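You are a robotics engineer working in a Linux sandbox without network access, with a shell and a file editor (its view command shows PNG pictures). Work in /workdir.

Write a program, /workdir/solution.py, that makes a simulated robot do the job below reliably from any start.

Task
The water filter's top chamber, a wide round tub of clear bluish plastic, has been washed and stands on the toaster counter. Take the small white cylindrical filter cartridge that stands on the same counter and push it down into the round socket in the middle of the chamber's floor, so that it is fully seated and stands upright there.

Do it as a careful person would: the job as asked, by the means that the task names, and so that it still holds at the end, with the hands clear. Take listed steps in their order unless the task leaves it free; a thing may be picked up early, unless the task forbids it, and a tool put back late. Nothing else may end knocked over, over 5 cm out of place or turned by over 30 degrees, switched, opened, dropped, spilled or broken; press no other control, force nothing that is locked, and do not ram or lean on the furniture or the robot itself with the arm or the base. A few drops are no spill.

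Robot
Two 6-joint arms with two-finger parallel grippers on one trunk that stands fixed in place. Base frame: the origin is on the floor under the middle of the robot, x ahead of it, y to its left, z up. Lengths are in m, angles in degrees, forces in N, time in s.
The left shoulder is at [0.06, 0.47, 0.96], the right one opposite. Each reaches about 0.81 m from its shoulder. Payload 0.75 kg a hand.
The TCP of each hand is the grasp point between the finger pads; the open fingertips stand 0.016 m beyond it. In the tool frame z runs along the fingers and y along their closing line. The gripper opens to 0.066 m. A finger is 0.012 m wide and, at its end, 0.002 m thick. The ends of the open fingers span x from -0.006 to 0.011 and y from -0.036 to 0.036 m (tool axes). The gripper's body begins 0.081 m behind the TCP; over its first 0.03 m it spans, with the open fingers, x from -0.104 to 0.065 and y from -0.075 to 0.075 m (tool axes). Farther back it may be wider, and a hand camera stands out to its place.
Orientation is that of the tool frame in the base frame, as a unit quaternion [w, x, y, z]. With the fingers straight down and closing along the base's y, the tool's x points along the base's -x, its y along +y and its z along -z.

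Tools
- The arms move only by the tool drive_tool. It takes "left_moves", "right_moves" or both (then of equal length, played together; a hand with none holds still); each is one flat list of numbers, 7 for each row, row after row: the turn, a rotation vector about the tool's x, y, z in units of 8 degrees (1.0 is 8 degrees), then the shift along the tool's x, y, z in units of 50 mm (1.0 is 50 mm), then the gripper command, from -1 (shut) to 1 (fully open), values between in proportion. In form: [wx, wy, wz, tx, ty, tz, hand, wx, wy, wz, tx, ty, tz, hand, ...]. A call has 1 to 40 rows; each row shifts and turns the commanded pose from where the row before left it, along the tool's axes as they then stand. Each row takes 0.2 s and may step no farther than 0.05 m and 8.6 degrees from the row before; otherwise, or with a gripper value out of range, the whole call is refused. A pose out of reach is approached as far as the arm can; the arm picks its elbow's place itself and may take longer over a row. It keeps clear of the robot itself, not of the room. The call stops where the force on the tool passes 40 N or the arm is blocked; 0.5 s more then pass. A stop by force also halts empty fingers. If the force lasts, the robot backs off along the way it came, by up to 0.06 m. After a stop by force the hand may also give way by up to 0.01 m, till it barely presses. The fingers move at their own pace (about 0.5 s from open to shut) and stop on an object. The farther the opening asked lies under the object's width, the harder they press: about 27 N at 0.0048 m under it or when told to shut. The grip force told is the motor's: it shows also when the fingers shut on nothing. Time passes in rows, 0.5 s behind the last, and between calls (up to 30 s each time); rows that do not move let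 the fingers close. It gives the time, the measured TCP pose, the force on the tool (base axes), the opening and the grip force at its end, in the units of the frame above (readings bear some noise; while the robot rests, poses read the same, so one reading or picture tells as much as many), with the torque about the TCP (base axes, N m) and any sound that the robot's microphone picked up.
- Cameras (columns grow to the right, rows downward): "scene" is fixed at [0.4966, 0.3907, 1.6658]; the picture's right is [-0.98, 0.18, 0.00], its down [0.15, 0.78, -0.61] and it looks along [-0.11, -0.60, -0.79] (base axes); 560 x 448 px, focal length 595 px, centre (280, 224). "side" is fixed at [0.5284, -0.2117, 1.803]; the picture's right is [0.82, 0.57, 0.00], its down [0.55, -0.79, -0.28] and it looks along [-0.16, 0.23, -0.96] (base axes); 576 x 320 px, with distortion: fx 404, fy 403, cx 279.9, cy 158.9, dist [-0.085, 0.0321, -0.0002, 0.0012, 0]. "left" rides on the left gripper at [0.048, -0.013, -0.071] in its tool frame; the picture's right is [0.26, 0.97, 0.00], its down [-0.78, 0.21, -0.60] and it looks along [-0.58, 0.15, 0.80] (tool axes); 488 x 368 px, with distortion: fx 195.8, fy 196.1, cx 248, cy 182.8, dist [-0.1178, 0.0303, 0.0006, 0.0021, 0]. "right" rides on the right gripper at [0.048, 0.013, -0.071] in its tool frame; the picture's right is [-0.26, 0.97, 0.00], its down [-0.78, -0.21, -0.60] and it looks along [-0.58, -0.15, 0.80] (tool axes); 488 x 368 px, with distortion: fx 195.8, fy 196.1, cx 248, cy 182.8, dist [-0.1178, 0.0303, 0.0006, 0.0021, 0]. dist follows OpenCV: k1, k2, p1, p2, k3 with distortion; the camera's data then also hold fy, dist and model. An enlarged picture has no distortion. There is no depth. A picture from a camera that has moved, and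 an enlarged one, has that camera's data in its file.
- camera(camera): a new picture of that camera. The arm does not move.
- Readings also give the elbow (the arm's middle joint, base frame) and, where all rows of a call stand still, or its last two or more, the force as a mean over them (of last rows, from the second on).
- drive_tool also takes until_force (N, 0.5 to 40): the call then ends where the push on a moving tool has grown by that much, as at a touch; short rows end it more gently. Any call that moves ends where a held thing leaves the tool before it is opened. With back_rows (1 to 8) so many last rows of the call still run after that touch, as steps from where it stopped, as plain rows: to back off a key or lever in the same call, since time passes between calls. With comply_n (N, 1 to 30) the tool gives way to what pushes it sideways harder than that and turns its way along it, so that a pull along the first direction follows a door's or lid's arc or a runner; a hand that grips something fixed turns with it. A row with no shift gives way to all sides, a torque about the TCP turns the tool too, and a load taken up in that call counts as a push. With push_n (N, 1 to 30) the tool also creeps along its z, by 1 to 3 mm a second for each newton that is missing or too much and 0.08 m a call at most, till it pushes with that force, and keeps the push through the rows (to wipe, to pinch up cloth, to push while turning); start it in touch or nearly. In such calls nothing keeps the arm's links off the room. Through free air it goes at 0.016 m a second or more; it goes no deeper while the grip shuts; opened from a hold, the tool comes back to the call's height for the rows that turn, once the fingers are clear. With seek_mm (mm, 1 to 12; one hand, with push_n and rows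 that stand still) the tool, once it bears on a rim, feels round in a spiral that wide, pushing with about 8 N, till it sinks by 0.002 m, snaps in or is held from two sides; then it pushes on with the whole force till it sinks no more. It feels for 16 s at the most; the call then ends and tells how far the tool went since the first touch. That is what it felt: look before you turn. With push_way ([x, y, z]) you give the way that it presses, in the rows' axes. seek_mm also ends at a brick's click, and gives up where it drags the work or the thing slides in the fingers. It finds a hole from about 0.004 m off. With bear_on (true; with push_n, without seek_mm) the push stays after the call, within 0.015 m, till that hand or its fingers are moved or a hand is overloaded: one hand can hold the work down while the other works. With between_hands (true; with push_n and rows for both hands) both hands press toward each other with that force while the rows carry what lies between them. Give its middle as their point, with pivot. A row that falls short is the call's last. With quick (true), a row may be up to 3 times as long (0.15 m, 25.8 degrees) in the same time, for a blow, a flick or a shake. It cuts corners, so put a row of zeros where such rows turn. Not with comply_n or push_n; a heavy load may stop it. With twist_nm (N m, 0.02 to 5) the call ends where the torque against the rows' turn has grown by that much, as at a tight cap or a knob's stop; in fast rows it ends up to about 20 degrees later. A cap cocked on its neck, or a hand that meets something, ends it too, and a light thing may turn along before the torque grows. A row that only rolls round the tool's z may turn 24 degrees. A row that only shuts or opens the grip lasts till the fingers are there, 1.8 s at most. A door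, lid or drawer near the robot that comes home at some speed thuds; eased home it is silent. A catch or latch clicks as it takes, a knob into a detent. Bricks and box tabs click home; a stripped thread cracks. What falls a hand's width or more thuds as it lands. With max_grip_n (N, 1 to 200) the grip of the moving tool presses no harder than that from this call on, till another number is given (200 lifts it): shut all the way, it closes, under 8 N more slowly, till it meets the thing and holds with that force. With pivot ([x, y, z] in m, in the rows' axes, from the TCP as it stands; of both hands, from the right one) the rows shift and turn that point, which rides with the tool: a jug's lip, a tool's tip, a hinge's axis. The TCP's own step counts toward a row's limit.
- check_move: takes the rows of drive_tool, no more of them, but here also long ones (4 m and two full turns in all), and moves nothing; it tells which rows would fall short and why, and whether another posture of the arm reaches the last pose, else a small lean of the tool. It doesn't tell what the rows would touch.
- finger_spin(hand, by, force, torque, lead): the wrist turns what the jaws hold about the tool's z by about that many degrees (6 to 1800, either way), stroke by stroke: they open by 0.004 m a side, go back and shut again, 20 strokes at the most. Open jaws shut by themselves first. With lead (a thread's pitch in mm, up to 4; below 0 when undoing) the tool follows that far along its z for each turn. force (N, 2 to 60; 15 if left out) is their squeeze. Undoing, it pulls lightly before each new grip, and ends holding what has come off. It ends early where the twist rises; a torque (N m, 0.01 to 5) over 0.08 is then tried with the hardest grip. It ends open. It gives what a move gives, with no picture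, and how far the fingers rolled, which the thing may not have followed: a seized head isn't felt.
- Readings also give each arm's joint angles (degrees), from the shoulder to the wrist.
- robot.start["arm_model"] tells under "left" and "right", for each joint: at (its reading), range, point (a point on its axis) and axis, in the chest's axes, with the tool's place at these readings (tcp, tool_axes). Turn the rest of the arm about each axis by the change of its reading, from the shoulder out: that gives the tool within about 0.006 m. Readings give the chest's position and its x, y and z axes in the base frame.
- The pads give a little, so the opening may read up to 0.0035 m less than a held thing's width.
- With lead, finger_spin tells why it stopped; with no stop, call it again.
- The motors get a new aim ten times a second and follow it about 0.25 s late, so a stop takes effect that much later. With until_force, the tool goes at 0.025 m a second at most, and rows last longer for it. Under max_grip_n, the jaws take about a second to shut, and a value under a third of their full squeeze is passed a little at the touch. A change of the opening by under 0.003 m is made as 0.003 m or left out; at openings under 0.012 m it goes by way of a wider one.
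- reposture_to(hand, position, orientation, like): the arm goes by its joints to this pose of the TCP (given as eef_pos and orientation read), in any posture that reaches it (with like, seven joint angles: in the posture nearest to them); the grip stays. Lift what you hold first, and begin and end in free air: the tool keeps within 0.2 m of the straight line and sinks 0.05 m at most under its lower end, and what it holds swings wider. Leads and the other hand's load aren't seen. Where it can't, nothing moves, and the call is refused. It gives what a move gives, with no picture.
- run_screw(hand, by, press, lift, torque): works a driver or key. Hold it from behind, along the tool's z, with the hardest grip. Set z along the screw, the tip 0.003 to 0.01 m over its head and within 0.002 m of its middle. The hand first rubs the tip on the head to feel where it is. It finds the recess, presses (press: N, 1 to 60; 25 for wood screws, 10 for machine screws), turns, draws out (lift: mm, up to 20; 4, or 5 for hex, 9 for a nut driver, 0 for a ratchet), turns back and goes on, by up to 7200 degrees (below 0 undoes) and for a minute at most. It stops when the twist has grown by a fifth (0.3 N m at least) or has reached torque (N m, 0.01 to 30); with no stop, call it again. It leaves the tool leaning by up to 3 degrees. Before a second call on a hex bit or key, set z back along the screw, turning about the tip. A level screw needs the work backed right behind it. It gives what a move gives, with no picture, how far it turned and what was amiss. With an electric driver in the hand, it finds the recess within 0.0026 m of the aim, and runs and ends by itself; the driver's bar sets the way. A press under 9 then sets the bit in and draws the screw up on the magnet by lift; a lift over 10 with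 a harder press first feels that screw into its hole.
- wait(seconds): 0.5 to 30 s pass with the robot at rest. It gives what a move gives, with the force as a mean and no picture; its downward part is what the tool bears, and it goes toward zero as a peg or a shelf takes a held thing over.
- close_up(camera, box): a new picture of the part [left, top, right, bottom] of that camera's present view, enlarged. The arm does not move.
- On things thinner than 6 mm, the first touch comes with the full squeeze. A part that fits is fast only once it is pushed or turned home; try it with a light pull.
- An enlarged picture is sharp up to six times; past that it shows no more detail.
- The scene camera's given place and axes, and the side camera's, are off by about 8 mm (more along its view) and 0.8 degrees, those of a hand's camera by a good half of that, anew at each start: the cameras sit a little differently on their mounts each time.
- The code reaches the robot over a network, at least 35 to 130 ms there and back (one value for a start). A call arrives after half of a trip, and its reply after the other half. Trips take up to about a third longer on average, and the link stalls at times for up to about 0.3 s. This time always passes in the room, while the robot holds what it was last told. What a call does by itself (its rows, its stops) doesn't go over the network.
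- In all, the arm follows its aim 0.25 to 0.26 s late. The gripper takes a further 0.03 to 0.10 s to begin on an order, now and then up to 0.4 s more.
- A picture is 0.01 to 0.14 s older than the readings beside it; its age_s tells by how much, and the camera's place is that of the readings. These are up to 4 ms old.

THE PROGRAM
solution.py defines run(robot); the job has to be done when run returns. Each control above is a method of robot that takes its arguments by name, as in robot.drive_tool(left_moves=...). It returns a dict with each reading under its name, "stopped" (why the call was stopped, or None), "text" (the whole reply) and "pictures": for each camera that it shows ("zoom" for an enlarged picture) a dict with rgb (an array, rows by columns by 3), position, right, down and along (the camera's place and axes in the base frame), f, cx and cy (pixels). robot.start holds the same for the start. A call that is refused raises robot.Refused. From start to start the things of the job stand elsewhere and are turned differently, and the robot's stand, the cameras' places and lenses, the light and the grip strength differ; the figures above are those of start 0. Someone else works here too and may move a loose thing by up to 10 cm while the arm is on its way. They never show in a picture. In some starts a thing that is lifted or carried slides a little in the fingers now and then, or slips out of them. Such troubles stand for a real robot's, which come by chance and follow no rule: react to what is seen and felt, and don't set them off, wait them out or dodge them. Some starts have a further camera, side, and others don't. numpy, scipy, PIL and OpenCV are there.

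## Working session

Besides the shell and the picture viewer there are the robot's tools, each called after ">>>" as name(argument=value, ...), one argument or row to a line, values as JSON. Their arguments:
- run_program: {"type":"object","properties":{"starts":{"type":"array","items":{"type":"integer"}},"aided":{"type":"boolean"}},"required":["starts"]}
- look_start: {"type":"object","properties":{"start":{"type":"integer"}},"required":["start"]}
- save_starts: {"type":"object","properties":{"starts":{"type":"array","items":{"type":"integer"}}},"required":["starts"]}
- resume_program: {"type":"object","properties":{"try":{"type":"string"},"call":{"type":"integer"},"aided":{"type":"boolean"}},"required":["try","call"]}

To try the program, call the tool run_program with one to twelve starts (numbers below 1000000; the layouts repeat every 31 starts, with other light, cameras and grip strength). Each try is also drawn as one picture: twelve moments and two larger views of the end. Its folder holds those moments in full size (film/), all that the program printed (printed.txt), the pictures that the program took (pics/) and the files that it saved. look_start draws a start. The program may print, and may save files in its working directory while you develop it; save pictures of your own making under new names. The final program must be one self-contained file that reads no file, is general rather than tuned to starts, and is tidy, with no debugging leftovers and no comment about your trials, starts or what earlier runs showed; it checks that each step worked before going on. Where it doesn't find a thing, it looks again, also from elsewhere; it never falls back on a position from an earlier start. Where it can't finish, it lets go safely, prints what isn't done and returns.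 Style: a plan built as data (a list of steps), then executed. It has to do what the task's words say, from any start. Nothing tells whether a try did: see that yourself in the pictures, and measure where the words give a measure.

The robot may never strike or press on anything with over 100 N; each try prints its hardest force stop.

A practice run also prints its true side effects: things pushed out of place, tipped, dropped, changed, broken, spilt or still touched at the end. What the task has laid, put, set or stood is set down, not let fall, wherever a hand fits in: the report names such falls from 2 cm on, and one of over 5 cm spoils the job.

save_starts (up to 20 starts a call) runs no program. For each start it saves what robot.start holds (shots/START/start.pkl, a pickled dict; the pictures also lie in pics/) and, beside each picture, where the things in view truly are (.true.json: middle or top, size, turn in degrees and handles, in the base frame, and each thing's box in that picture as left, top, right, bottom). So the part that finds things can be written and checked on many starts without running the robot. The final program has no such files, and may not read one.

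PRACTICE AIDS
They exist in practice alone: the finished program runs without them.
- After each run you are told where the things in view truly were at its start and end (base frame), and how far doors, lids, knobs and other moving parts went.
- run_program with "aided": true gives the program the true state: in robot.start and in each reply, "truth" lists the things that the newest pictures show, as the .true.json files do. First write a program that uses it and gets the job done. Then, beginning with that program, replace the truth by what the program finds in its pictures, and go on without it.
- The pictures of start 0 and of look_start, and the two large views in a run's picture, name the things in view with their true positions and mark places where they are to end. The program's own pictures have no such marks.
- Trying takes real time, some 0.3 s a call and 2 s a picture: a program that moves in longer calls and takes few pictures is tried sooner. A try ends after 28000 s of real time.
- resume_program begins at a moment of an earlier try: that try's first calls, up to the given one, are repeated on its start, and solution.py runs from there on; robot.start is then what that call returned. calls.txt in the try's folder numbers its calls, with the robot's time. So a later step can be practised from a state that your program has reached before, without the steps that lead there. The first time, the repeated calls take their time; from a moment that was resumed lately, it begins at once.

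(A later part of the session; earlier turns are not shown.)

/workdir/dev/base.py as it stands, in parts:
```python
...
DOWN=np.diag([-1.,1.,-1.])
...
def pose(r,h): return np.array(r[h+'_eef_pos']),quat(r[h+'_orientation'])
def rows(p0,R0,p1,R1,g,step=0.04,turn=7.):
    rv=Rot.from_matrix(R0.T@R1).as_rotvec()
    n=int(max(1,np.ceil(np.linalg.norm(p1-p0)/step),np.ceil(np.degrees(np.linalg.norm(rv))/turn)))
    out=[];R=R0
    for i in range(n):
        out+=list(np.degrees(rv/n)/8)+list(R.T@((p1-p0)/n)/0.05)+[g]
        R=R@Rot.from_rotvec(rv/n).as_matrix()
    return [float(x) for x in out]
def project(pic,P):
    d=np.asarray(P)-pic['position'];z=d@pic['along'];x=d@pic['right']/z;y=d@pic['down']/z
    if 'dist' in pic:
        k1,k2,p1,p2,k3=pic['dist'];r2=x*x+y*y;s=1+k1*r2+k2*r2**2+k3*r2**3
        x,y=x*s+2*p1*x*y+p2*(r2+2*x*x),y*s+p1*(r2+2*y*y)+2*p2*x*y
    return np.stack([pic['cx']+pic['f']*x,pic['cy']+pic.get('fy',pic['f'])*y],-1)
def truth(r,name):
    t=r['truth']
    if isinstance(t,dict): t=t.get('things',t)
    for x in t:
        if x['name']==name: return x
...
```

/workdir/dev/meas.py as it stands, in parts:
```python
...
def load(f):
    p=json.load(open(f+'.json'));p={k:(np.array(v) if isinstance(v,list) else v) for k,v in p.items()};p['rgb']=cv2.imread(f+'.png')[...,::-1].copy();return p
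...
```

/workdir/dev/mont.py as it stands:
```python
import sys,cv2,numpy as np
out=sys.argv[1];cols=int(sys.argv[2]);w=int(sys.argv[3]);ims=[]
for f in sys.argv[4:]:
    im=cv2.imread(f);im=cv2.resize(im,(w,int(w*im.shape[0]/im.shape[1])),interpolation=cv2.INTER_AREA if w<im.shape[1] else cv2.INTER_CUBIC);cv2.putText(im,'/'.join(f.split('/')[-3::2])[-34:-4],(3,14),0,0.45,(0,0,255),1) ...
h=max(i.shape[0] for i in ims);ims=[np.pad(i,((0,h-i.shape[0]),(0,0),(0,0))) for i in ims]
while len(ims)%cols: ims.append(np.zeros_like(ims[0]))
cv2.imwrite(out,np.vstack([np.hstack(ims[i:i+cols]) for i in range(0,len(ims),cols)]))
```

View /workdir/m.png

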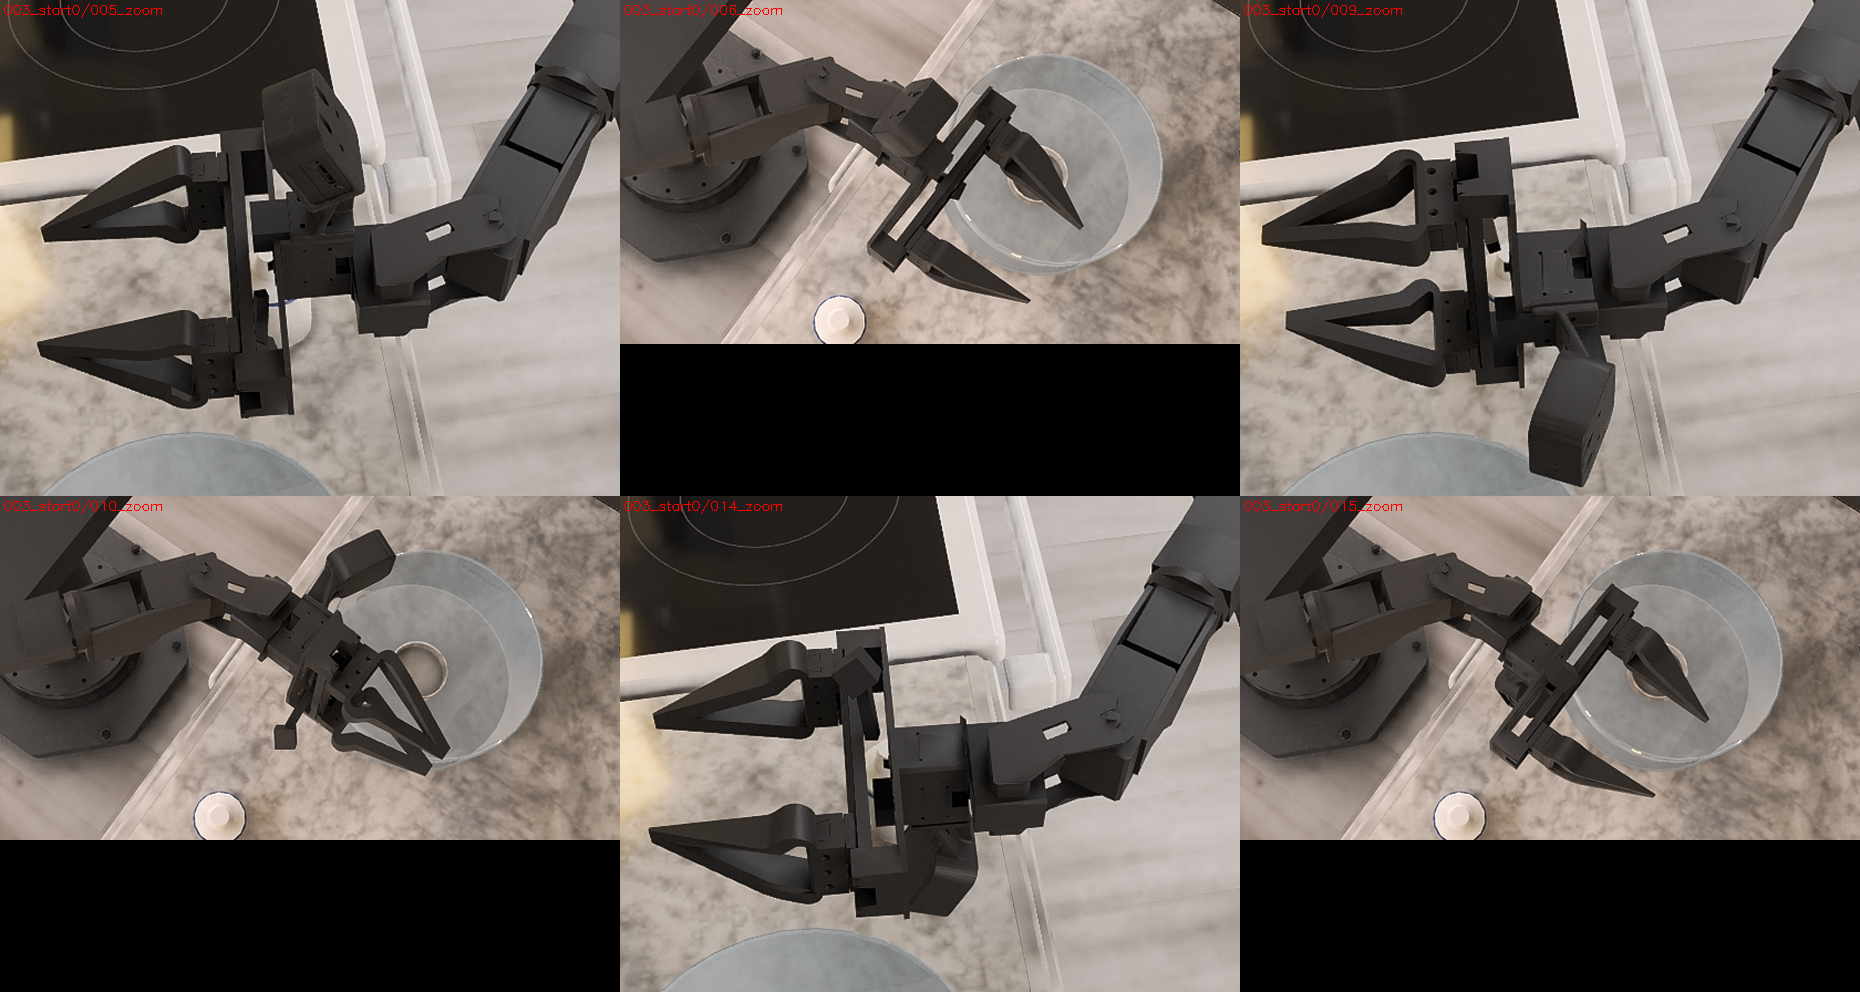

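```bash
cd /workdir; cat >> dev/base.py <<'E'
def leaning(az,tilt):
    a,t=np.radians([az,tilt])
    z=np.array([np.sin(t)*np.cos(a),np.sin(t)*np.sin(a),-np.cos(t)])
    x=np.array([np.cos(t)*np.cos(a),np.cos(t)*np.sin(a),np.sin(t)])
    return np.column_stack([x,np.cross(z,x),z])
def fk(model,q,chest=np.array([0,0,0.96])):
    R=np.eye(3);t=np.zeros(3)
    for at,pt,ax,qi in zip(model['at'],model['point'],model['axis'],q):
        ax=np.array(ax,float)
        if not ax.any(): continue
        Ri=Rot.from_rotvec(ax/np.linalg.norm(ax)*np.radians(qi-at)).as_matrix();pt=np.array(pt)
        t=t+R@(pt-Ri@pt);R=R@Ri
    return R@np.array(model['tcp'])+t+chest,R@np.array(model['tool_axes']).T
def ik(h,p,R):
    """joint angles (7) with elbow up and positive wrist angle"""
    sg=1 if h=='right' else -1
    w=p-0.2*R[:,2]-np.array([0.06,-0.47*sg,0.96])
    L1,L2=np.hypot(0.3,0.06),0.3
    D=np.linalg.norm(w)
    if D>=L1+L2: return None,D
    a=np.arctan2(w[1],w[0]);el=np.arctan2(w[2],np.hypot(w[0],w[1]))
    up=el+np.arccos((L1*L1+D*D-L2*L2)/(2*L1*D));fo=el-np.arccos((L2*L2+D*D-L1*L1)/(2*L2*D))
    off=np.arctan2(0.06,0.3)
    q2=np.pi/2-off-up;q4=up-fo+off
    F=Rot.from_euler('ZY',[a,-fo]).as_matrix()
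    M=F.T@np.column_stack([R[:,2],R[:,1],-R[:,0]])
    e=Rot.from_matrix(M).as_euler('XYX')
    return np.degrees([sg*a,q2,0,q4,sg*e[0],e[1],sg*e[2]]),D
class Arm:
    def __init__(s,robot): s.robot=robot;s.r=robot.start;s.g={'left':1,'right':1}
    def go(s,h,p,R=None,step=0.04,fix=0,tag='go',**kw):
        for i in range(fix+1):
            p0,R0=pose(s.r,h)
            if R is None: R=R0
            if i and np.linalg.norm(p-p0)<0.0008: break
            s.r=s.robot.drive_tool(**{h+'_moves':rows(p0,R0,np.array(p,float),R,s.g[h],step)},**kw)
            p0,R0=pose(s.r,h)
            print(tag,'t',s.r['time'],p0,'err',((p0-p)*1e3).round(1),np.degrees(Rot.from_matrix(R0@R.T).as_rotvec()).round(1),'D %.3f'%ik(h,p0,R0)[1],'F',s.r[h+'_contact_force'],'w',s.r[h+'_gripper_width'],s.r['stopped'] or '',[l for l in s.r['text'].split('\n') if 'sound' in l or 'hear' in l] or '')
            if s.r['stopped']: break
        return s.r
    def grip(s,h,g,**kw):
        s.g[h]=g;s.r=s.robot.drive_tool(**{h+'_moves':[0,0,0,0,0,0,g]*2},**kw);print('grip',g,s.r[h+'_gripper_width'],s.r[h+'_gripper_force'])
    def zoom(s,cam,P,w):
        pic=s.robot.start['pictures'][cam];u,v=project(pic,P);H,W=pic['rgb'].shape[:2];hh=w*H/W
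        u=np.clip(u,w,W-w);v=np.clip(v,hh,H-hh)
        return s.robot.close_up(camera=cam,box=[int(u-w),int(v-hh),int(u+w),int(v+hh)])
E
cat > dev/t1.py <<'E'
import sys;sys.path.insert(0,'dev');from base import *
d=pickle.load(open('shots/0/start.pkl','rb'))
for h in ('left','right'):
    print(ik(h,*pose(d,h)),d[h+'_joint angles'])
    for az in (-60,-30,0,30,60):
        p=np.array([0.5,0,1.0]);R=leaning(az,50);q,D=ik(h,p,R)
        if q is None: continue
        p2,R2=fk(d['arm_model'][h],q);print(h,az,q.round(1),round(D,3),p2-p,np.degrees(Rot.from_matrix(R2@R.T).as_rotvec()).round(1))
E
python3 dev/t1.py
```

```text
(array([ 61.079 ,  29.6553,   0.    ,  31.5147,  -0.0372, 119.598 ,  60.9463]), np.float64(0.5965474995556981)) [61.1, 29.6, 0.0, 31.8, 0.0, 119.4, 60.9]
left -60 [ 42.9  30.    0.   71.7  25.2  32.  147.1] 0.524 [-0.0005  0.0005  0.0003] [0.  0.1 0. ]
left -30 [  52.    30.8    0.    70.5  -30.3   34.7 -139.8] 0.527 [-0.0005  0.0004  0.0003] [-0.   0.1  0. ]
left 0 [  58.6   43.7    0.    47.6  -45.9   65.6 -110.4] 0.576 [-0.0005  0.0003  0.0004] [-0.  0.  0.]
(array([ 49.1684,   0.0627,   0.    ,  75.0341,  -0.0417, 105.4747,  49.0429]), np.float64(0.5146481663874318)) [49.1, 0.2, 0.0, 74.9, 0.1, 105.5, 49.0]
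right 0 [  58.6   43.7    0.    47.6  -45.9   65.6 -110.4] 0.576 [-0.0004 -0.0004  0.0004] [ 0.  0. -0.]
right 30 [  52.    30.8    0.    70.5  -30.3   34.7 -139.8] 0.527 [-0.0004 -0.0005  0.0003] [ 0.  0. -0.]
right 60 [ 42.9  30.    0.   71.7  25.2  32.  147.1] 0.524 [-0.0003 -0.0005  0.0004] [-0.  0. -0.]
```

```bash
cd /workdir; cat dev/base.py > solution.py; cat >> solution.py <<'E'
def run(robot):
    A=Arm(robot);r=robot.start;h='right'
    c=np.array(truth(r,'new filter cartridge')['centre']);s=np.array(truth(r,'filter cartridge socket')['top'])
    c[2]=0.91
    A.go('left',np.array([0.28,0.45,1.12]),DOWN)
    az=lambda p:np.degrees(np.arctan2(p[1]+0.47,p[0]-0.06))+11
    R=leaning(az(c),52);u=np.array([R[0,2],R[1,2],0]);u/=np.linalg.norm(u)
    def pics(P):
        robot.camera(camera=h);A.zoom('scene',P,70);A.zoom('side',P,60)
    A.go(h,c-0.14*u+[0,0,0.2],R,fix=1);robot.camera(camera=h)
    A.go(h,c-0.07*u+[0,0,0.13],R,fix=2);robot.camera(camera=h)
    A.go(h,c-0.04*u+[0,0,0.10],R,fix=2);robot.camera(camera=h)
    A.go(h,c+[0,0,0.068],R,fix=2,step=0.01);pics(c+[0,0,0.07])
    A.grip(h,-1);pics(c+[0,0,0.07])
    A.go(h,c+[0,0,0.10],R,step=0.01);pics(c+[0,0,0.07])
    A.go(h,c-0.06*u+[0,0,0.18],R,step=0.02);robot.camera(camera=h)
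    R=leaning(az(s),52);u=np.array([R[0,2],R[1,2],0]);u/=np.linalg.norm(u)
    s[2]=0.91
    A.go(h,s-0.05*u+[0,0,0.18],R,step=0.02,fix=1);pics(s+[0,0,0.12])
    A.go(h,s-0.045*u+[0,0,0.11],R,step=0.01,fix=1);pics(s+[0,0,0.07])
    A.go(h,s+[0,0,0.10],R,step=0.01,fix=2);pics(s+[0,0,0.07])
    for z in (0.09,0.085,0.08,0.075,0.07,0.065):
        A.go(h,s+[0,0,z],R,step=0.005);print(A.r['right_joint angles'])
    pics(s+[0,0,0.05])
    A.grip(h,0);pics(s+[0,0,0.05])
    A.go(h,s-0.08*u+[0,0,0.2],R,step=0.02);pics(s+[0,0,0.05])
E
```

```text
(no output)
```

>>> run_program(
  starts=[7],
  aided=true,
)

```text
start 7: the program ran to its end; ended at 48 s after 61 calls; force stops 1, the hardest at 40 N; side effects: filter cartridge was not pressed home; picture: runs/004_start7/film.png
truly, at the start (base frame, m): new filter cartridge middle [0.569, -0.171, 0.947], turned 4.0 degrees; filter cartridge socket top [0.56, 0.01, 0.918], turned 180.0 degrees; filter top chamber middle [0.56, 0.01, 0.955], turned 180.0 degrees; microwave drink button middle [0.58, 0.325, 1.045], slid to -0.0 (shut 0.0, open 0.002)
truly, at the end (base frame, m): new filter cartridge middle [0.582, 0.068, 0.935], turned 72.0 degrees; filter cartridge socket top [0.56, 0.01, 0.918], turned -180.0 degrees; filter top chamber middle [0.56, 0.01, 0.955], turned -180.0 degrees; toaster cancel button middle [0.701, 0.166, 0.995], slid to -0.0 (shut 0.0, open 0.002); microwave two minute button middle [0.58, 0.351, 1.021], slid to -0.0 (shut 0.0, open 0.002); microwave four minute button middle [0.58, 0.377, 0.998], slid to -0.0 (shut 0.0, open 0.002); microwave drink button middle [0.58, 0.325, 1.045], slid to -0.0 (shut 0.0, open 0.002); microwave five minute button middle [0.58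, 0.351, 0.998], slid to -0.0 (shut 0.0, open 0.002); microwave three minute button middle [0.58, 0.325, 1.021], slid to -0.0 (shut 0.0, open 0.002); microwave plus ten seconds button middle [0.58, 0.377, 0.974], slid to -0.0 (shut 0.0, open 0.002); toaster shade dial middle [0.697, 0.202, 0.96], turned to 100.0 degrees (shut 0.0, open 200.0); microwave six minute button middle [0.58, 0.325, 0.998], slid to -0.0 (shut 0.0, open 0.002); microwave plus thirty seconds button middle [0.58, 0.351, 0.974], slid to -0.0 (shut 0.0, open 0.002); microwave stop button middle [0.58, 0.377, 0.946], slid to -0.0 (shut 0.0, open 0.002); microwave plus sixty seconds button middle [0.58, 0.325, 0.974], slid to -0.0 (shut 0.0, open 0.002); cutlery drawer middle [0.629, -0.048, 0.75], slid to 0.0 (shut 0.0, open 0.417)
truly, parts that move: microwave drink button slides from 0 (shut) to 2 (open) mm: -0 at the start, -0 to -0 on the way, -0 at the end; microwave door turns from 0 (shut) to 92 (open) degrees: 0 at the start, 0 to 0 on the way, 0 at the end; microwave door release button slides from 0 (shut) to 2 (open) mm: -0 at the start, -0 to -0 on the way, -0 at the end; cutlery drawer slides from 0 (shut) to 417 (open) mm: 0 at the start, 0 to 0 on the way, 0 at the end; microwave one minute button slides from 0 (shut) to 2 (open) mm: -0 at the start, -0 to -0 on the way, -0 at the end; microwave two minute button slides from 0 (shut) to 2 (open) mm: -0 at the start, -0 to -0 on the way, -0 at the end; microwave four minute button slides from 0 (shut) to 2 (open) mm: -0 at the start, -0 to -0 on the way, -0 at the end; microwave five minute button slides from 0 (shut) to 2 (open) mm: -0 at the start, -0 to -0 on the way, -0 at the end
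.456 F [-15.0, -7.7, 0.6] w 0.0659  
go t 17.5 [ 0.5699 -0.1705  0.9779] err [ 0.9  0.5 -0.1] [ 0.1 -0.2 -0.2] D 0.459 F [-16.3, -7.6, -1.5] w 0.0659  
go t 18.3 [ 0.5691 -0.1695  0.9784] err [0.1 1.5 0.4] [ 0.2 -0.1  0.3] D 0.459 F [-14.8, -4.1, -0.8] w 0.0659  
grip -1 0.0173 33.0
go t 21.9 [ 0.5694 -0.1725  0.9848] err [  0.4  -1.5 -25.2] [-1.1  2.5  0.2] D 0.469 F [-3.7, -0.4, -10.8] w 0.0173  
go t 24.4 [ 0.5247 -0.2082  1.0972] err [0.7 2.5 7.2] [ 0.5 -1.1 -0.2] D 0.457 F [16.6, 8.4, 1.7] w 0.0173  
go t 27.0 [ 0.5268 -0.0375  1.1033] err [-4.4 -6.6 13.3] [ 0.1 -0.7 -0.3] D 0.550 F [-20.0, -14.8, -10.4] w 0.0173  
go t 27.9 [ 0.5323 -0.0297  1.09  ] err [1.1 1.2 0. ] [-0.1  0.   0.3] D 0.554 F [-20.8, -15.1, -10.0] w 0.0173  
go t 30.6 [ 0.5344 -0.0259  1.0262] err [0.3 0.9 6.2] [ 0.1 -0.6 -0.1] D 0.530 F [4.7, 3.3, 6.9] w 0.0173  
go t 31.4 [ 0.5349 -0.0247  1.0204] err [0.8 2.1 0.4] [ 0.1 -0.2  0. ] D 0.530 F [2.3, 2.3, 3.9] w 0.0173  
go t 33.5 [0.5601 0.0063 1.0038] err [ 0.1 -3.7 -6.2] [-0.2  0.4 -0.1] D 0.563 F [-21.8, -19.0, -5.3] w 0.0173  
go t 34.3 [0.5598 0.0105 1.0069] err [-0.2  0.5 -3.1] [-0.3  0.3 -0. ] D 0.567 F [-21.8, -18.9, -6.2] w 0.0173  
go t 35.2 [0.5598 0.0109 1.0077] err [-0.2  0.9 -2.3] [ 0.2  0.4 -0.1] D 0.567 F [-7.7, -7.4, -1.5] w 0.0173  
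go t 36.7 [0.5607 0.0118 1.0036] err [0.7 1.8 3.6] [ 0.4 -0.2  0.1] D 0.565 F [11.4, 9.0, 5.4] w 0.0173  
[40.7, 40.8, 0.0, 53.6, 19.4, 35.6, 155.2]
go t 37.7 [0.5605 0.0118 1.0034] err [0.5 1.8 8.4] [ 0.7 -0.8  0.2] D 0.563 F [18.1, 14.1, 11.6] w 0.0173  
[40.7, 40.5, 0.0, 54.5, 20.1, 34.4, 154.3]
go t 39.1 [0.56   0.0114 1.0034] err [ 0.   1.4 13.4] [ 0.8 -1.2 -0.3] D 0.561 F [14.8, 12.3, 12.7] w 0.0173  
[40.8, 40.0, 0.0, 55.5, 19.9, 33.3, 154.5]
go t 40.5 [0.5603 0.0108 1.0033] err [ 0.3  0.8 18.3] [ 1.3 -1.3 -0.1] D 0.560 F [6.3, 6.4, 18.0] w 0.0173  
[40.7, 39.9, 0.0, 56.0, 21.0, 32.9, 153.4]
go t 42.1 [0.5606 0.0111 1.0031] err [ 0.6  1.1 23.1] [ 1.6 -1.4  0. ] D 0.559 F [17.3, 13.6, 28.9] w 0.0173  
[40.6, 39.8, 0.0, 56.5, 21.8, 32.2, 152.6]
go t 43.4 [0.5604 0.0118 1.0038] err [ 0.4  1.8 28.8] [ 1.8 -1.8  0.1] D 0.559 F [0.7, 1.0, 0.6] w 0.0173 stopped in row 3 (right hand): the force on the tool passed its limit at 40 N (the readings are from after the stop); the commanded pose is now the measured one 
[40.7, 39.7, 0.0, 56.7, 22.1, 31.8, 152.2]
grip 0 0.0332 0.4
go t 47.5 [ 0.5171 -0.0523  1.0995] err [  3.2   3.1 -10.5] [-0.   0.3  0.1] D 0.536 F [17.9, 14.1, 4.4] w 0.0335
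```

```bash
cd /workdir; head -22 runs/004_start7/printed.txt | cut -c1-200; ls runs/004_start7/pics/*.png | xargs -n1 basename | tr '\n' ' '; python3 dev/mont.py m.png 5 400 $(ls runs/004_start7/pics/*.png | grep -v 000_ | head -25)
```

```text
go t 2.6 [0.2824 0.4521 1.1182] err [ 2.4  2.1 -1.8] [-0.9  0.7 -0.1] D 0.423 F [10.4, -0.9, 9.0] w 0.0659  
go t 7.5 [ 0.4659 -0.263   1.1052] err [ 1.9  0.6 -4.8] [0.2 0.9 0.3] D 0.409 F [13.0, 2.7, 6.3] w 0.0659  
go t 8.3 [ 0.465  -0.264   1.1079] err [ 1.  -0.4 -2.1] [-0.1  0.2 -0.3] D 0.408 F [14.7, 2.5, 5.5] w 0.0659  
go t 9.7 [ 0.5111 -0.2198  1.0465] err [-5.4 -2.5  6.5] [ 0.2 -0.2 -0.1] D 0.419 F [-11.9, -5.6, -3.1] w 0.0659  
go t 10.6 [ 0.5171 -0.2169  1.0394] err [ 0.6  0.4 -0.6] [-0.2 -0.3 -0. ] D 0.421 F [-14.4, -6.5, -2.1] w 0.0659  
go t 11.5 [ 0.5175 -0.2159  1.0401] err [1.  1.4 0.1] [-0.1 -0.2  0.1] D 0.423 F [-14.2, -5.4, -5.0] w 0.0659  
go t 12.7 [ 0.538  -0.1999  1.0113] err [-1.  -2.4  1.3] [-0.1  0.4  0.2] D 0.434 F [-14.5, -6.7, -1.4] w 0.0659  
go t 13.7 [ 0.5402 -0.1967  1.0103] err [1.2 0.8 0.3] [0.1 0.1 0. ] D 0.436 F [-9.5, -6.1, -0.2] w 0.0659  
go t 14.5 [ 0.5407 -0.1965  1.0107] err [1.7 1.  0.7] [ 0.1 -0.2 -0.1] D 0.435 F [-4.2, -2.7, 1.7] w 0.0659  
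go t 16.7 [ 0.566  -0.1716  0.9762] err [-3.  -0.6 -1.8] [-0.1 -0.  -0.1] D 0.456 F [-15.0, -7.7, 0.6] w 0.0659  
go t 17.5 [ 0.5699 -0.1705  0.9779] err [ 0.9  0.5 -0.1] [ 0.1 -0.2 -0.2] D 0.459 F [-16.3, -7.6, -1.5] w 0.0659  
go t 18.3 [ 0.5691 -0.1695  0.9784] err [0.1 1.5 0.4] [ 0.2 -0.1  0.3] D 0.459 F [-14.8, -4.1, -0.8] w 0.0659  
grip -1 0.0173 33.0
go t 21.9 [ 0.5694 -0.1725  0.9848] err [  0.4  -1.5 -25.2] [-1.1  2.5  0.2] D 0.469 F [-3.7, -0.4, -10.8] w 0.0173  
go t 24.4 [ 0.5247 -0.2082  1.0972] err [0.7 2.5 7.2] [ 0.5 -1.1 -0.2] D 0.457 F [16.6, 8.4, 1.7] w 0.0173  
go t 27.0 [ 0.5268 -0.0375  1.1033] err [-4.4 -6.6 13.3] [ 0.1 -0.7 -0.3] D 0.550 F [-20.0, -14.8, -10.4] w 0.0173  
go t 27.9 [ 0.5323 -0.0297  1.09  ] err [1.1 1.2 0. ] [-0.1  0.   0.3] D 0.554 F [-20.8, -15.1, -10.0] w 0.0173  
go t 30.6 [ 0.5344 -0.0259  1.0262] err [0.3 0.9 6.2] [ 0.1 -0.6 -0.1] D 0.530 F [4.7, 3.3, 6.9] w 0.0173  
go t 31.4 [ 0.5349 -0.0247  1.0204] err [0.8 2.1 0.4] [ 0.1 -0.2  0. ] D 0.530 F [2.3, 2.3, 3.9] w 0.0173  
go t 33.5 [0.5601 0.0063 1.0038] err [ 0.1 -3.7 -6.2] [-0.2  0.4 -0.1] D 0.563 F [-21.8, -19.0, -5.3] w 0.0173  
go t 34.3 [0.5598 0.0105 1.0069] err [-0.2  0.5 -3.1] [-0.3  0.3 -0. ] D 0.567 F [-21.8, -18.9, -6.2] w 0.0173  
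go t 35.2 [0.5598 0.0109 1.0077] err [-0.2  0.9 -2.3] [ 0.2  0.4 -0.1] D 0.567 F [-7.7, -7.4, -1.5] w 0.0173  
000_left.png 000_right.png 000_scene.png 000_side.png 005_right.png 009_right.png 014_right.png 019_right.png 020_zoom.png 021_zoom.png 023_right.png 024_zoom.png 025_zoom.png 027_right.png 028_zoom.png 029_zoom.png 032_right.png 035_right.png 036_zoom.png 037_zoom.png 041_right.png 042_zoom.png 043_zoom.png 047_right.png 048_zoom.png 049_zoom.png 058_right.png 059_zoom.png 060_zoom.png 062_right.png 063_zoom.png 064_zoom.png 067_right.png 068_zoom.png 069_zoom.png 
```

View /workdir/m.png

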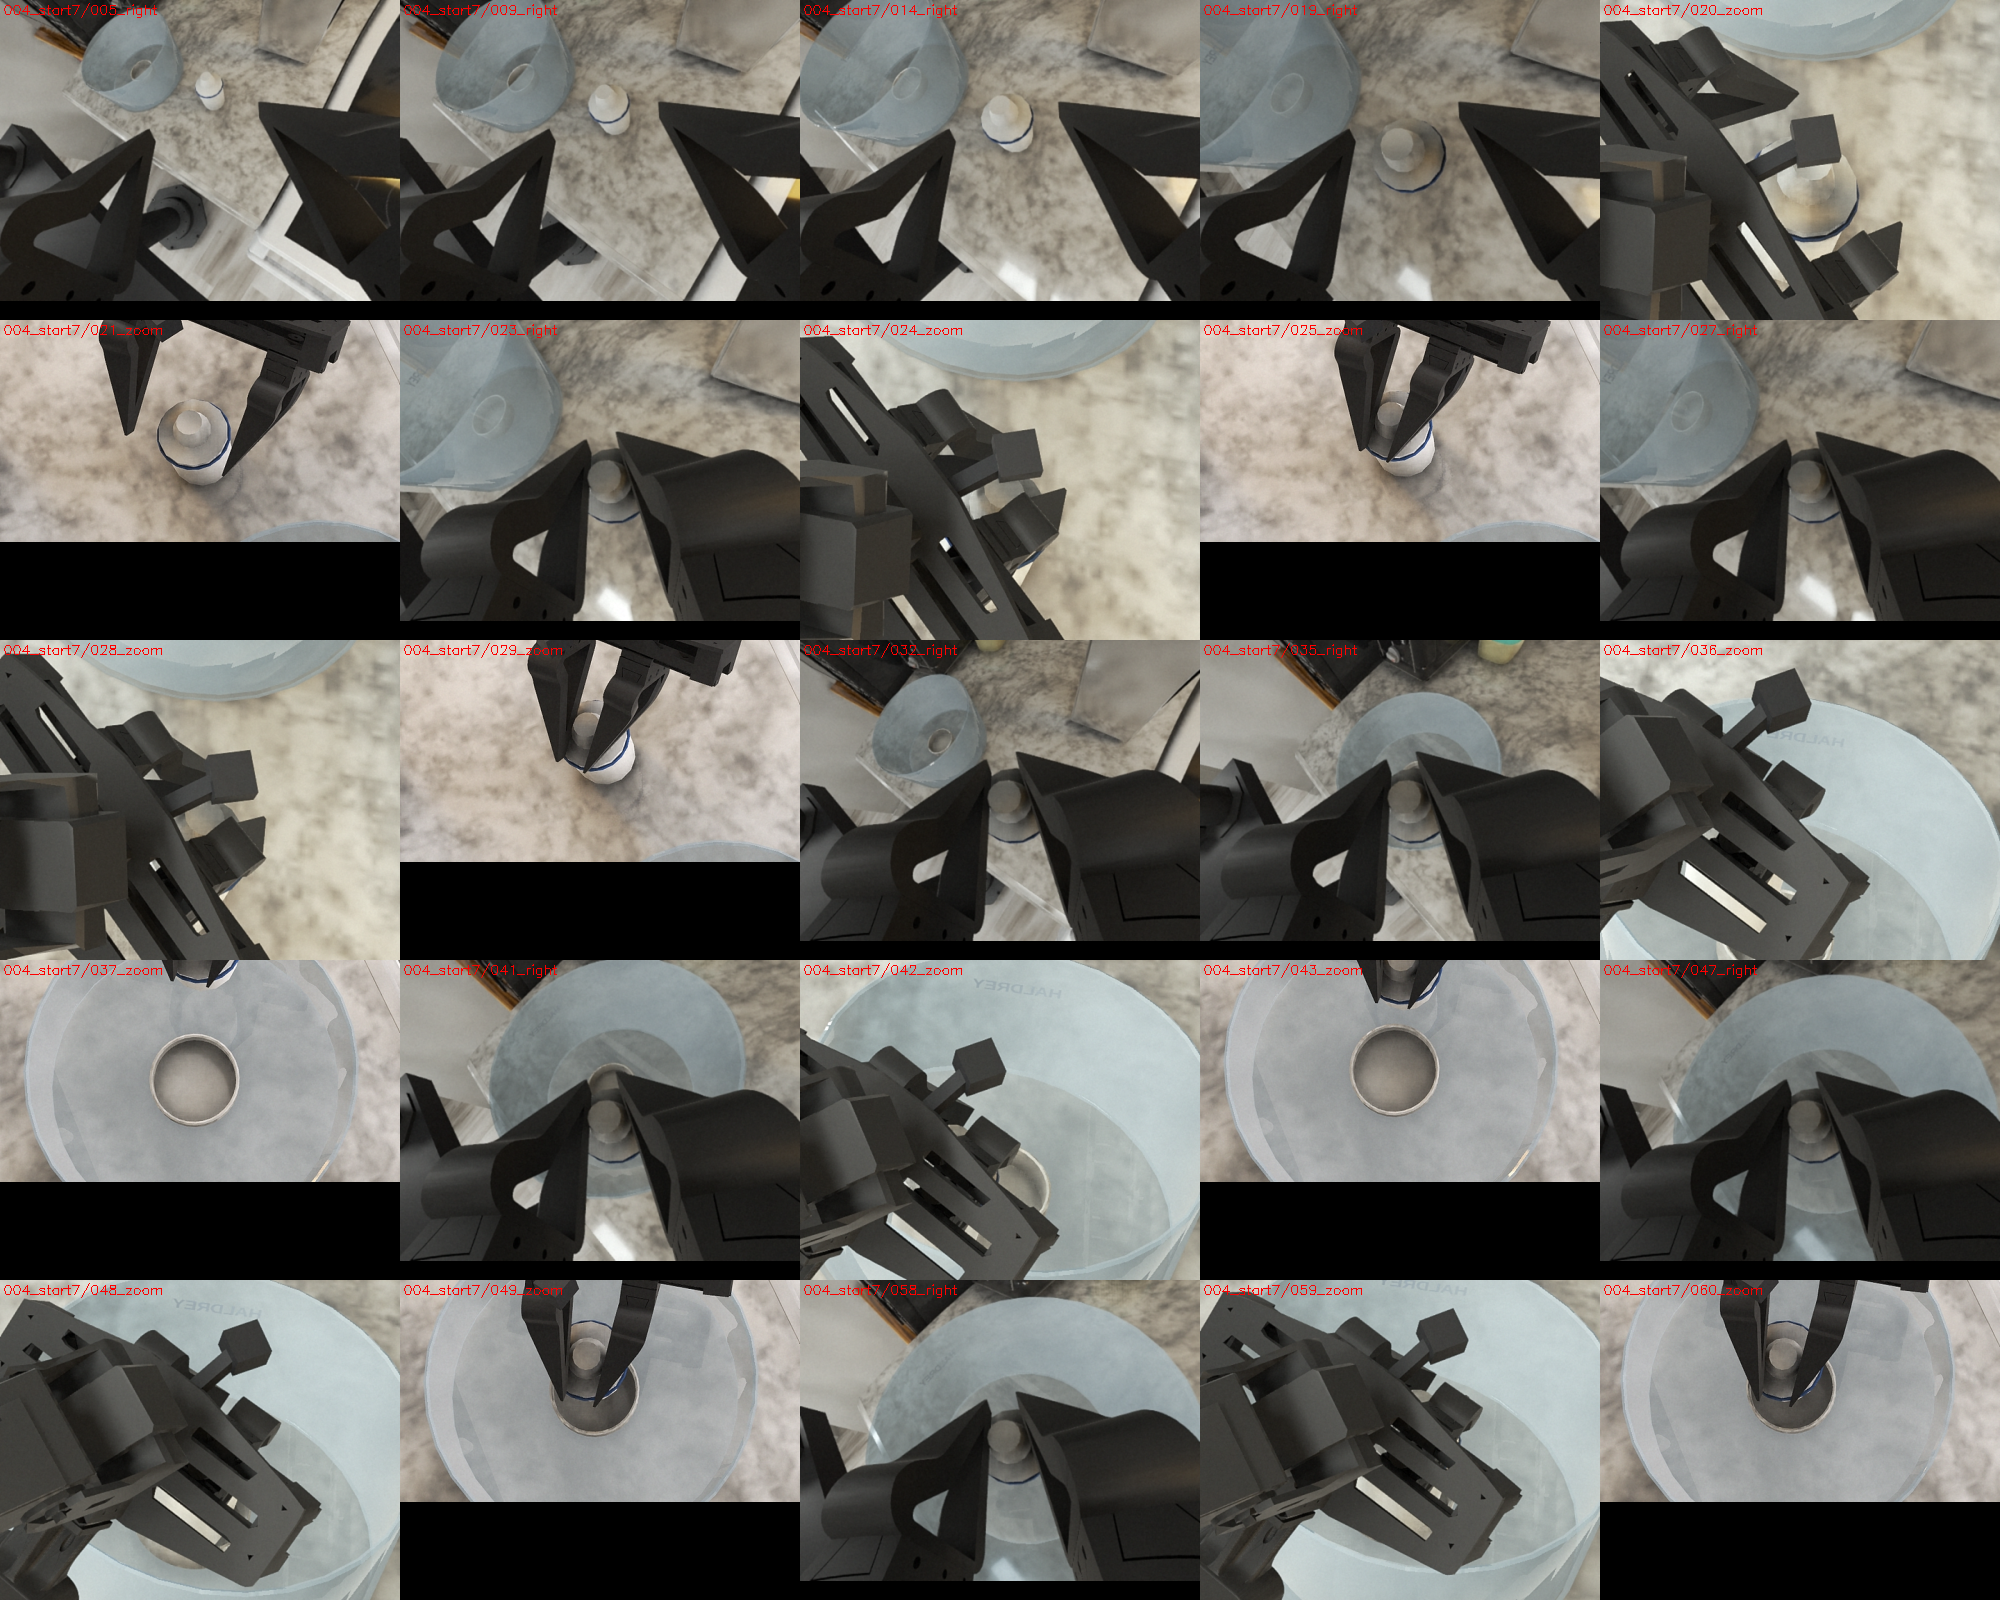

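```bash
cd /workdir; cat >> dev/base.py <<'E'
    def true(s,h,cam='scene'):
        r=s.robot.camera(camera=cam);c=truth(r,'new filter cartridge');k=truth(r,'filter top chamber')
        p,R=pose(s.r,h)
        print('   true',c and (c['centre'],c['tilt'],c['foot_top_z'],'tcp-c',((p-c['centre'])*1e3).round(1)),k and (k['centre'],k['tilt']))
        return c and np.array(c['centre'])
E
cat dev/base.py > solution.py; cat >> solution.py <<'E'
def run(robot):
    A=Arm(robot);r=robot.start;h='right'
    c=np.array(truth(r,'new filter cartridge')['centre']);s=np.array(truth(r,'filter cartridge socket')['top'])
    c[2]=0.91
    A.go('left',np.array([0.28,0.45,1.12]),DOWN)
    az=lambda p:np.degrees(np.arctan2(p[1]+0.47,p[0]-0.06))+11
    R=leaning(az(c),52);u=np.array([R[0,2],R[1,2],0]);u/=np.linalg.norm(u)
    def pics(P):
        robot.camera(camera=h);A.zoom('side',P,60)
    A.go(h,c-0.14*u+[0,0,0.2],R)
    A.go(h,c-0.04*u+[0,0,0.10],R,fix=1)
    A.go(h,c+[0,0,0.071],R,fix=2,step=0.01);pics(c+[0,0,0.07]);A.true(h,'side')
    A.grip(h,-1);A.true(h,'side')
    A.go(h,c+[0,0,0.12],R,step=0.01);A.true(h,'side')
    A.go(h,c-0.06*u+[0,0,0.18],R,step=0.02);A.true(h,'side')
    R=leaning(az(s),54);u=np.array([R[0,2],R[1,2],0]);u/=np.linalg.norm(u)
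    s[2]=0.91
    A.go(h,s-0.04*u+[0,0,0.19],R,step=0.02,fix=1);A.true(h,'side')
    A.go(h,s-0.02*u+[0,0,0.12],R,step=0.01,fix=1)
    for z in (0.075,0.072,0.07,0.066,0.06,0.055,0.05,0.045,0.04):
        c=A.true(h,'side');p,_=pose(A.r,h)
        A.go(h,p+s+[0,0,z]-c,R,step=0.005,fix=1 if z>0.05 else 0)
    pics(s+[0,0,0.05])
    for i in range(8):
        A.true(h,'side');p,_=pose(A.r,h)
        A.go(h,p-[0,0,0.012],R,step=0.004);print(A.r['text'].split('chest axes')[1][60:])
        if A.r['stopped']: break
    A.true(h,'side');pics(s+[0,0,0.05])
    A.grip(h,0);pics(s+[0,0,0.05]);A.true(h,'side')
    A.go(h,s-0.08*u+[0,0,0.2],R,step=0.02);pics(s+[0,0,0.05])
E
```

```text
(no output)
```

>>> run_program(
  starts=[7],
  aided=true,
)

```text
start 7: the program ran to its end; ended at 63 s after 73 calls; force stops 0; side effects: none; picture: runs/005_start7/film.png
truly, at the start (base frame, m): new filter cartridge middle [0.569, -0.171, 0.947], turned 4.0 degrees; filter cartridge socket top [0.56, 0.01, 0.918], turned 180.0 degrees; filter top chamber middle [0.56, 0.01, 0.955], turned 180.0 degrees; microwave drink button middle [0.58, 0.325, 1.045], slid to -0.0 (shut 0.0, open 0.002)
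truly, at the end (base frame, m): new filter cartridge middle [0.478, -0.178, 0.947], turned 38.0 degrees; filter cartridge socket top [0.543, -0.023, 0.918], turned -178.0 degrees; filter top chamber middle [0.543, -0.023, 0.955], turned -178.0 degrees; toaster cancel button middle [0.701, 0.166, 0.995], slid to -0.0 (shut 0.0, open 0.002); cutlery drawer middle [0.629, -0.048, 0.75], slid to 0.0 (shut 0.0, open 0.417); toaster shade dial middle [0.697, 0.202, 0.96], turned to 100.0 degrees (shut 0.0, open 200.0); microwave drink button middle [0.58, 0.325, 1.045], slid to -0.0 (shut 0.0, open 0.002); microwave plus thirty seconds button middle [0.58, 0.351, 0.974], slid to -0.0 (shut 0.0, open 0.002); microwave stop button middle [0.58, 0.377, 0.946], slid to -0.0 (shut 0.0, open 0.002); microwave plus sixty seconds button middle [0.58, 0.325, 0.974], slid to -0.0 (shut 0.0, open 0.002); microwave door middle [0.592, 0.594, 0.995], turned to 0.0 degrees (shut 0.0, open 92.0); microwave start button middle [0.58, 0.325, 0.946], slid to -0.0 (shut 0.0, open 0.002); toaster lever middle [0.787, 0.202, 1.027], slid to -0.0 (shut 0.0, open 0.055); lid middle [0.86, 0.082, 0.956], turned -175.0 degrees; microwave door release button middle [0.58, 0.351, 0.895], slid to -0.0 (shut 0.0, open 0.002); small food tub middle [0.86, 0.082, 0.934], turned -175.0 degrees
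truly, parts that move: microwave drink button slides from 0 (shut) to 2 (open) mm: -0 at the start, -0 to -0 on the way, -0 at the end; microwave door turns from 0 (shut) to 92 (open) degrees: 0 at the start, 0 to 0 on the way, 0 at the end; microwave door release button slides from 0 (shut) to 2 (open) mm: -0 at the start, -0 to -0 on the way, -0 at the end; cutlery drawer slides from 0 (shut) to 417 (open) mm: 0 at the start, 0 to 0 on the way, 0 at the end; toaster cancel button slides from 0 (shut) to 2 (open) mm: -0 at the start, -0 to -0 on the way, -0 at the end; toaster shade dial turns from 0 (shut) to 200 (open) degrees: 100 at the start, 100 to 100 on the way, 100 at the end; toaster lever slides from 0 (shut) to 55 (open) mm: -0 at the start, -0 to -0 on the way, -0 at the end; microwave six minute button slides from 0 (shut) to 2 (open) mm: -0 at the start, -0 to -0 on the way, -0 at the end
248] err [ -77.8 -152.5  -17.8] [-0.6  0.3 -0.3] D 0.606 F [1.2, -0.8, -0.8] w 0.0  
   true ([0.481, -0.143, 0.947], 0, [0.91, 0.985], 'tcp-c', array([ 93.4, 197.9,  77.8])) ([0.56, 0.01, 0.955], 0)
go t 42.7 [0.5751 0.0554 1.0166] err [ -78.3 -152.5  -11.2] [-1.1  0.7 -0.4] D 0.606 F [2.1, 0.1, -1.9] w 0.0  
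   true ([0.481, -0.143, 0.947], 0, [0.91, 0.985], 'tcp-c', array([ 94.1, 198.4,  69.6])) ([0.56, 0.01, 0.955], 0)
go t 44.6 [0.5748 0.057  0.9946] err [ -0.3   1.6 -10. ] [-0.7  0.7 -0.2] D 0.600 F [29.4, 26.4, 3.3] w 0.0  

   true ([0.481, -0.143, 0.947], 0, [0.91, 0.985], 'tcp-c', array([ 93.8, 200. ,  47.6])) ([0.566, 0.017, 0.955], 0)
go t 46.7 [0.5754 0.058  0.9735] err [ 0.6  1.  -9.1] [-0.4  0.6 -0.1] D 0.595 F [28.4, 25.6, 5.7] w 0.0  

   true ([0.481, -0.143, 0.947], 0, [0.91, 0.985], 'tcp-c', array([ 94.4, 201. ,  26.5])) ([0.57, 0.022, 0.955], 0)
go t 48.3 [0.5752 0.0585 0.9774] err [-0.2  0.5 15.9] [ 1.  -0.9  0.3] D 0.591 F [22.6, 21.8, 10.8] w 0.0  

   true ([0.481, -0.143, 0.947], 0, [0.91, 0.985], 'tcp-c', array([ 94.2, 201.5,  30.4])) ([0.57, 0.022, 0.955], 0)
go t 49.9 [0.5752 0.057  0.9768] err [ 0.  -1.5 11.4] [ 0.6 -1.1 -0.1] D 0.590 F [-10.3, -10.6, 4.2] w 0.0  

   true ([0.481, -0.143, 0.947], 0, [0.91, 0.985], 'tcp-c', array([ 94.2, 200. ,  29.8])) ([0.57, 0.023, 0.955], 0)
go t 51.7 [0.575  0.0575 0.9756] err [-0.2  0.5 10.8] [ 0.4 -0.5 -0.1] D 0.591 F [1.1, 1.3, 14.7] w 0.0  
, 1.0]]
   true ([0.481, -0.143, 0.947], 0, [0.91, 0.985], 'tcp-c', array([ 94. , 200.5,  28.6])) ([0.57, 0.023, 0.955], 0)
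go t 53.3 [0.5757 0.0579 0.9775] err [ 0.7  0.4 13.9] [ 1.1 -1.  -0.1] D 0.590 F [-15.5, -14.1, 12.3] w 0.0  

   true ([0.481, -0.143, 0.947], 0, [0.91, 0.985], 'tcp-c', array([ 94.7, 200.9,  30.5])) ([0.571, 0.023, 0.955], 0)
go t 54.9 [0.5756 0.0582 0.9763] err [-0.1  0.3 10.8] [ 0.8 -0.6  0. ] D 0.592 F [7.4, 6.6, 24.8] w 0.0  
, 1.0]]
   true ([0.481, -0.143, 0.947], 0, [0.91, 0.985], 'tcp-c', array([ 94.6, 201.2,  29.3])) ([0.571, 0.023, 0.955], 0)
go t 56.5 [0.576  0.0582 0.9755] err [ 0.4  0.  11.2] [ 0.6 -0.3  0.1] D 0.593 F [-3.2, -3.1, 25.7] w 0.0  
, 1.0]]
   true ([0.481, -0.143, 0.947], 0, [0.91, 0.985], 'tcp-c', array([ 95. , 201.2,  28.5])) ([0.571, 0.023, 0.955], 0)
grip 0 0.0329 0.1
   true ([0.481, -0.143, 0.947], 0, [0.91, 0.985], 'tcp-c', array([ 94.6, 201.4,  29.1])) ([0.571, 0.023, 0.955], 0)
go t 62.3 [ 0.5121 -0.0574  1.0361] err [ -1.8  -2.  -73.9] [0.2 0.3 0.2] D 0.495 F [15.6, 14.7, 0.9] w 0.0329
```

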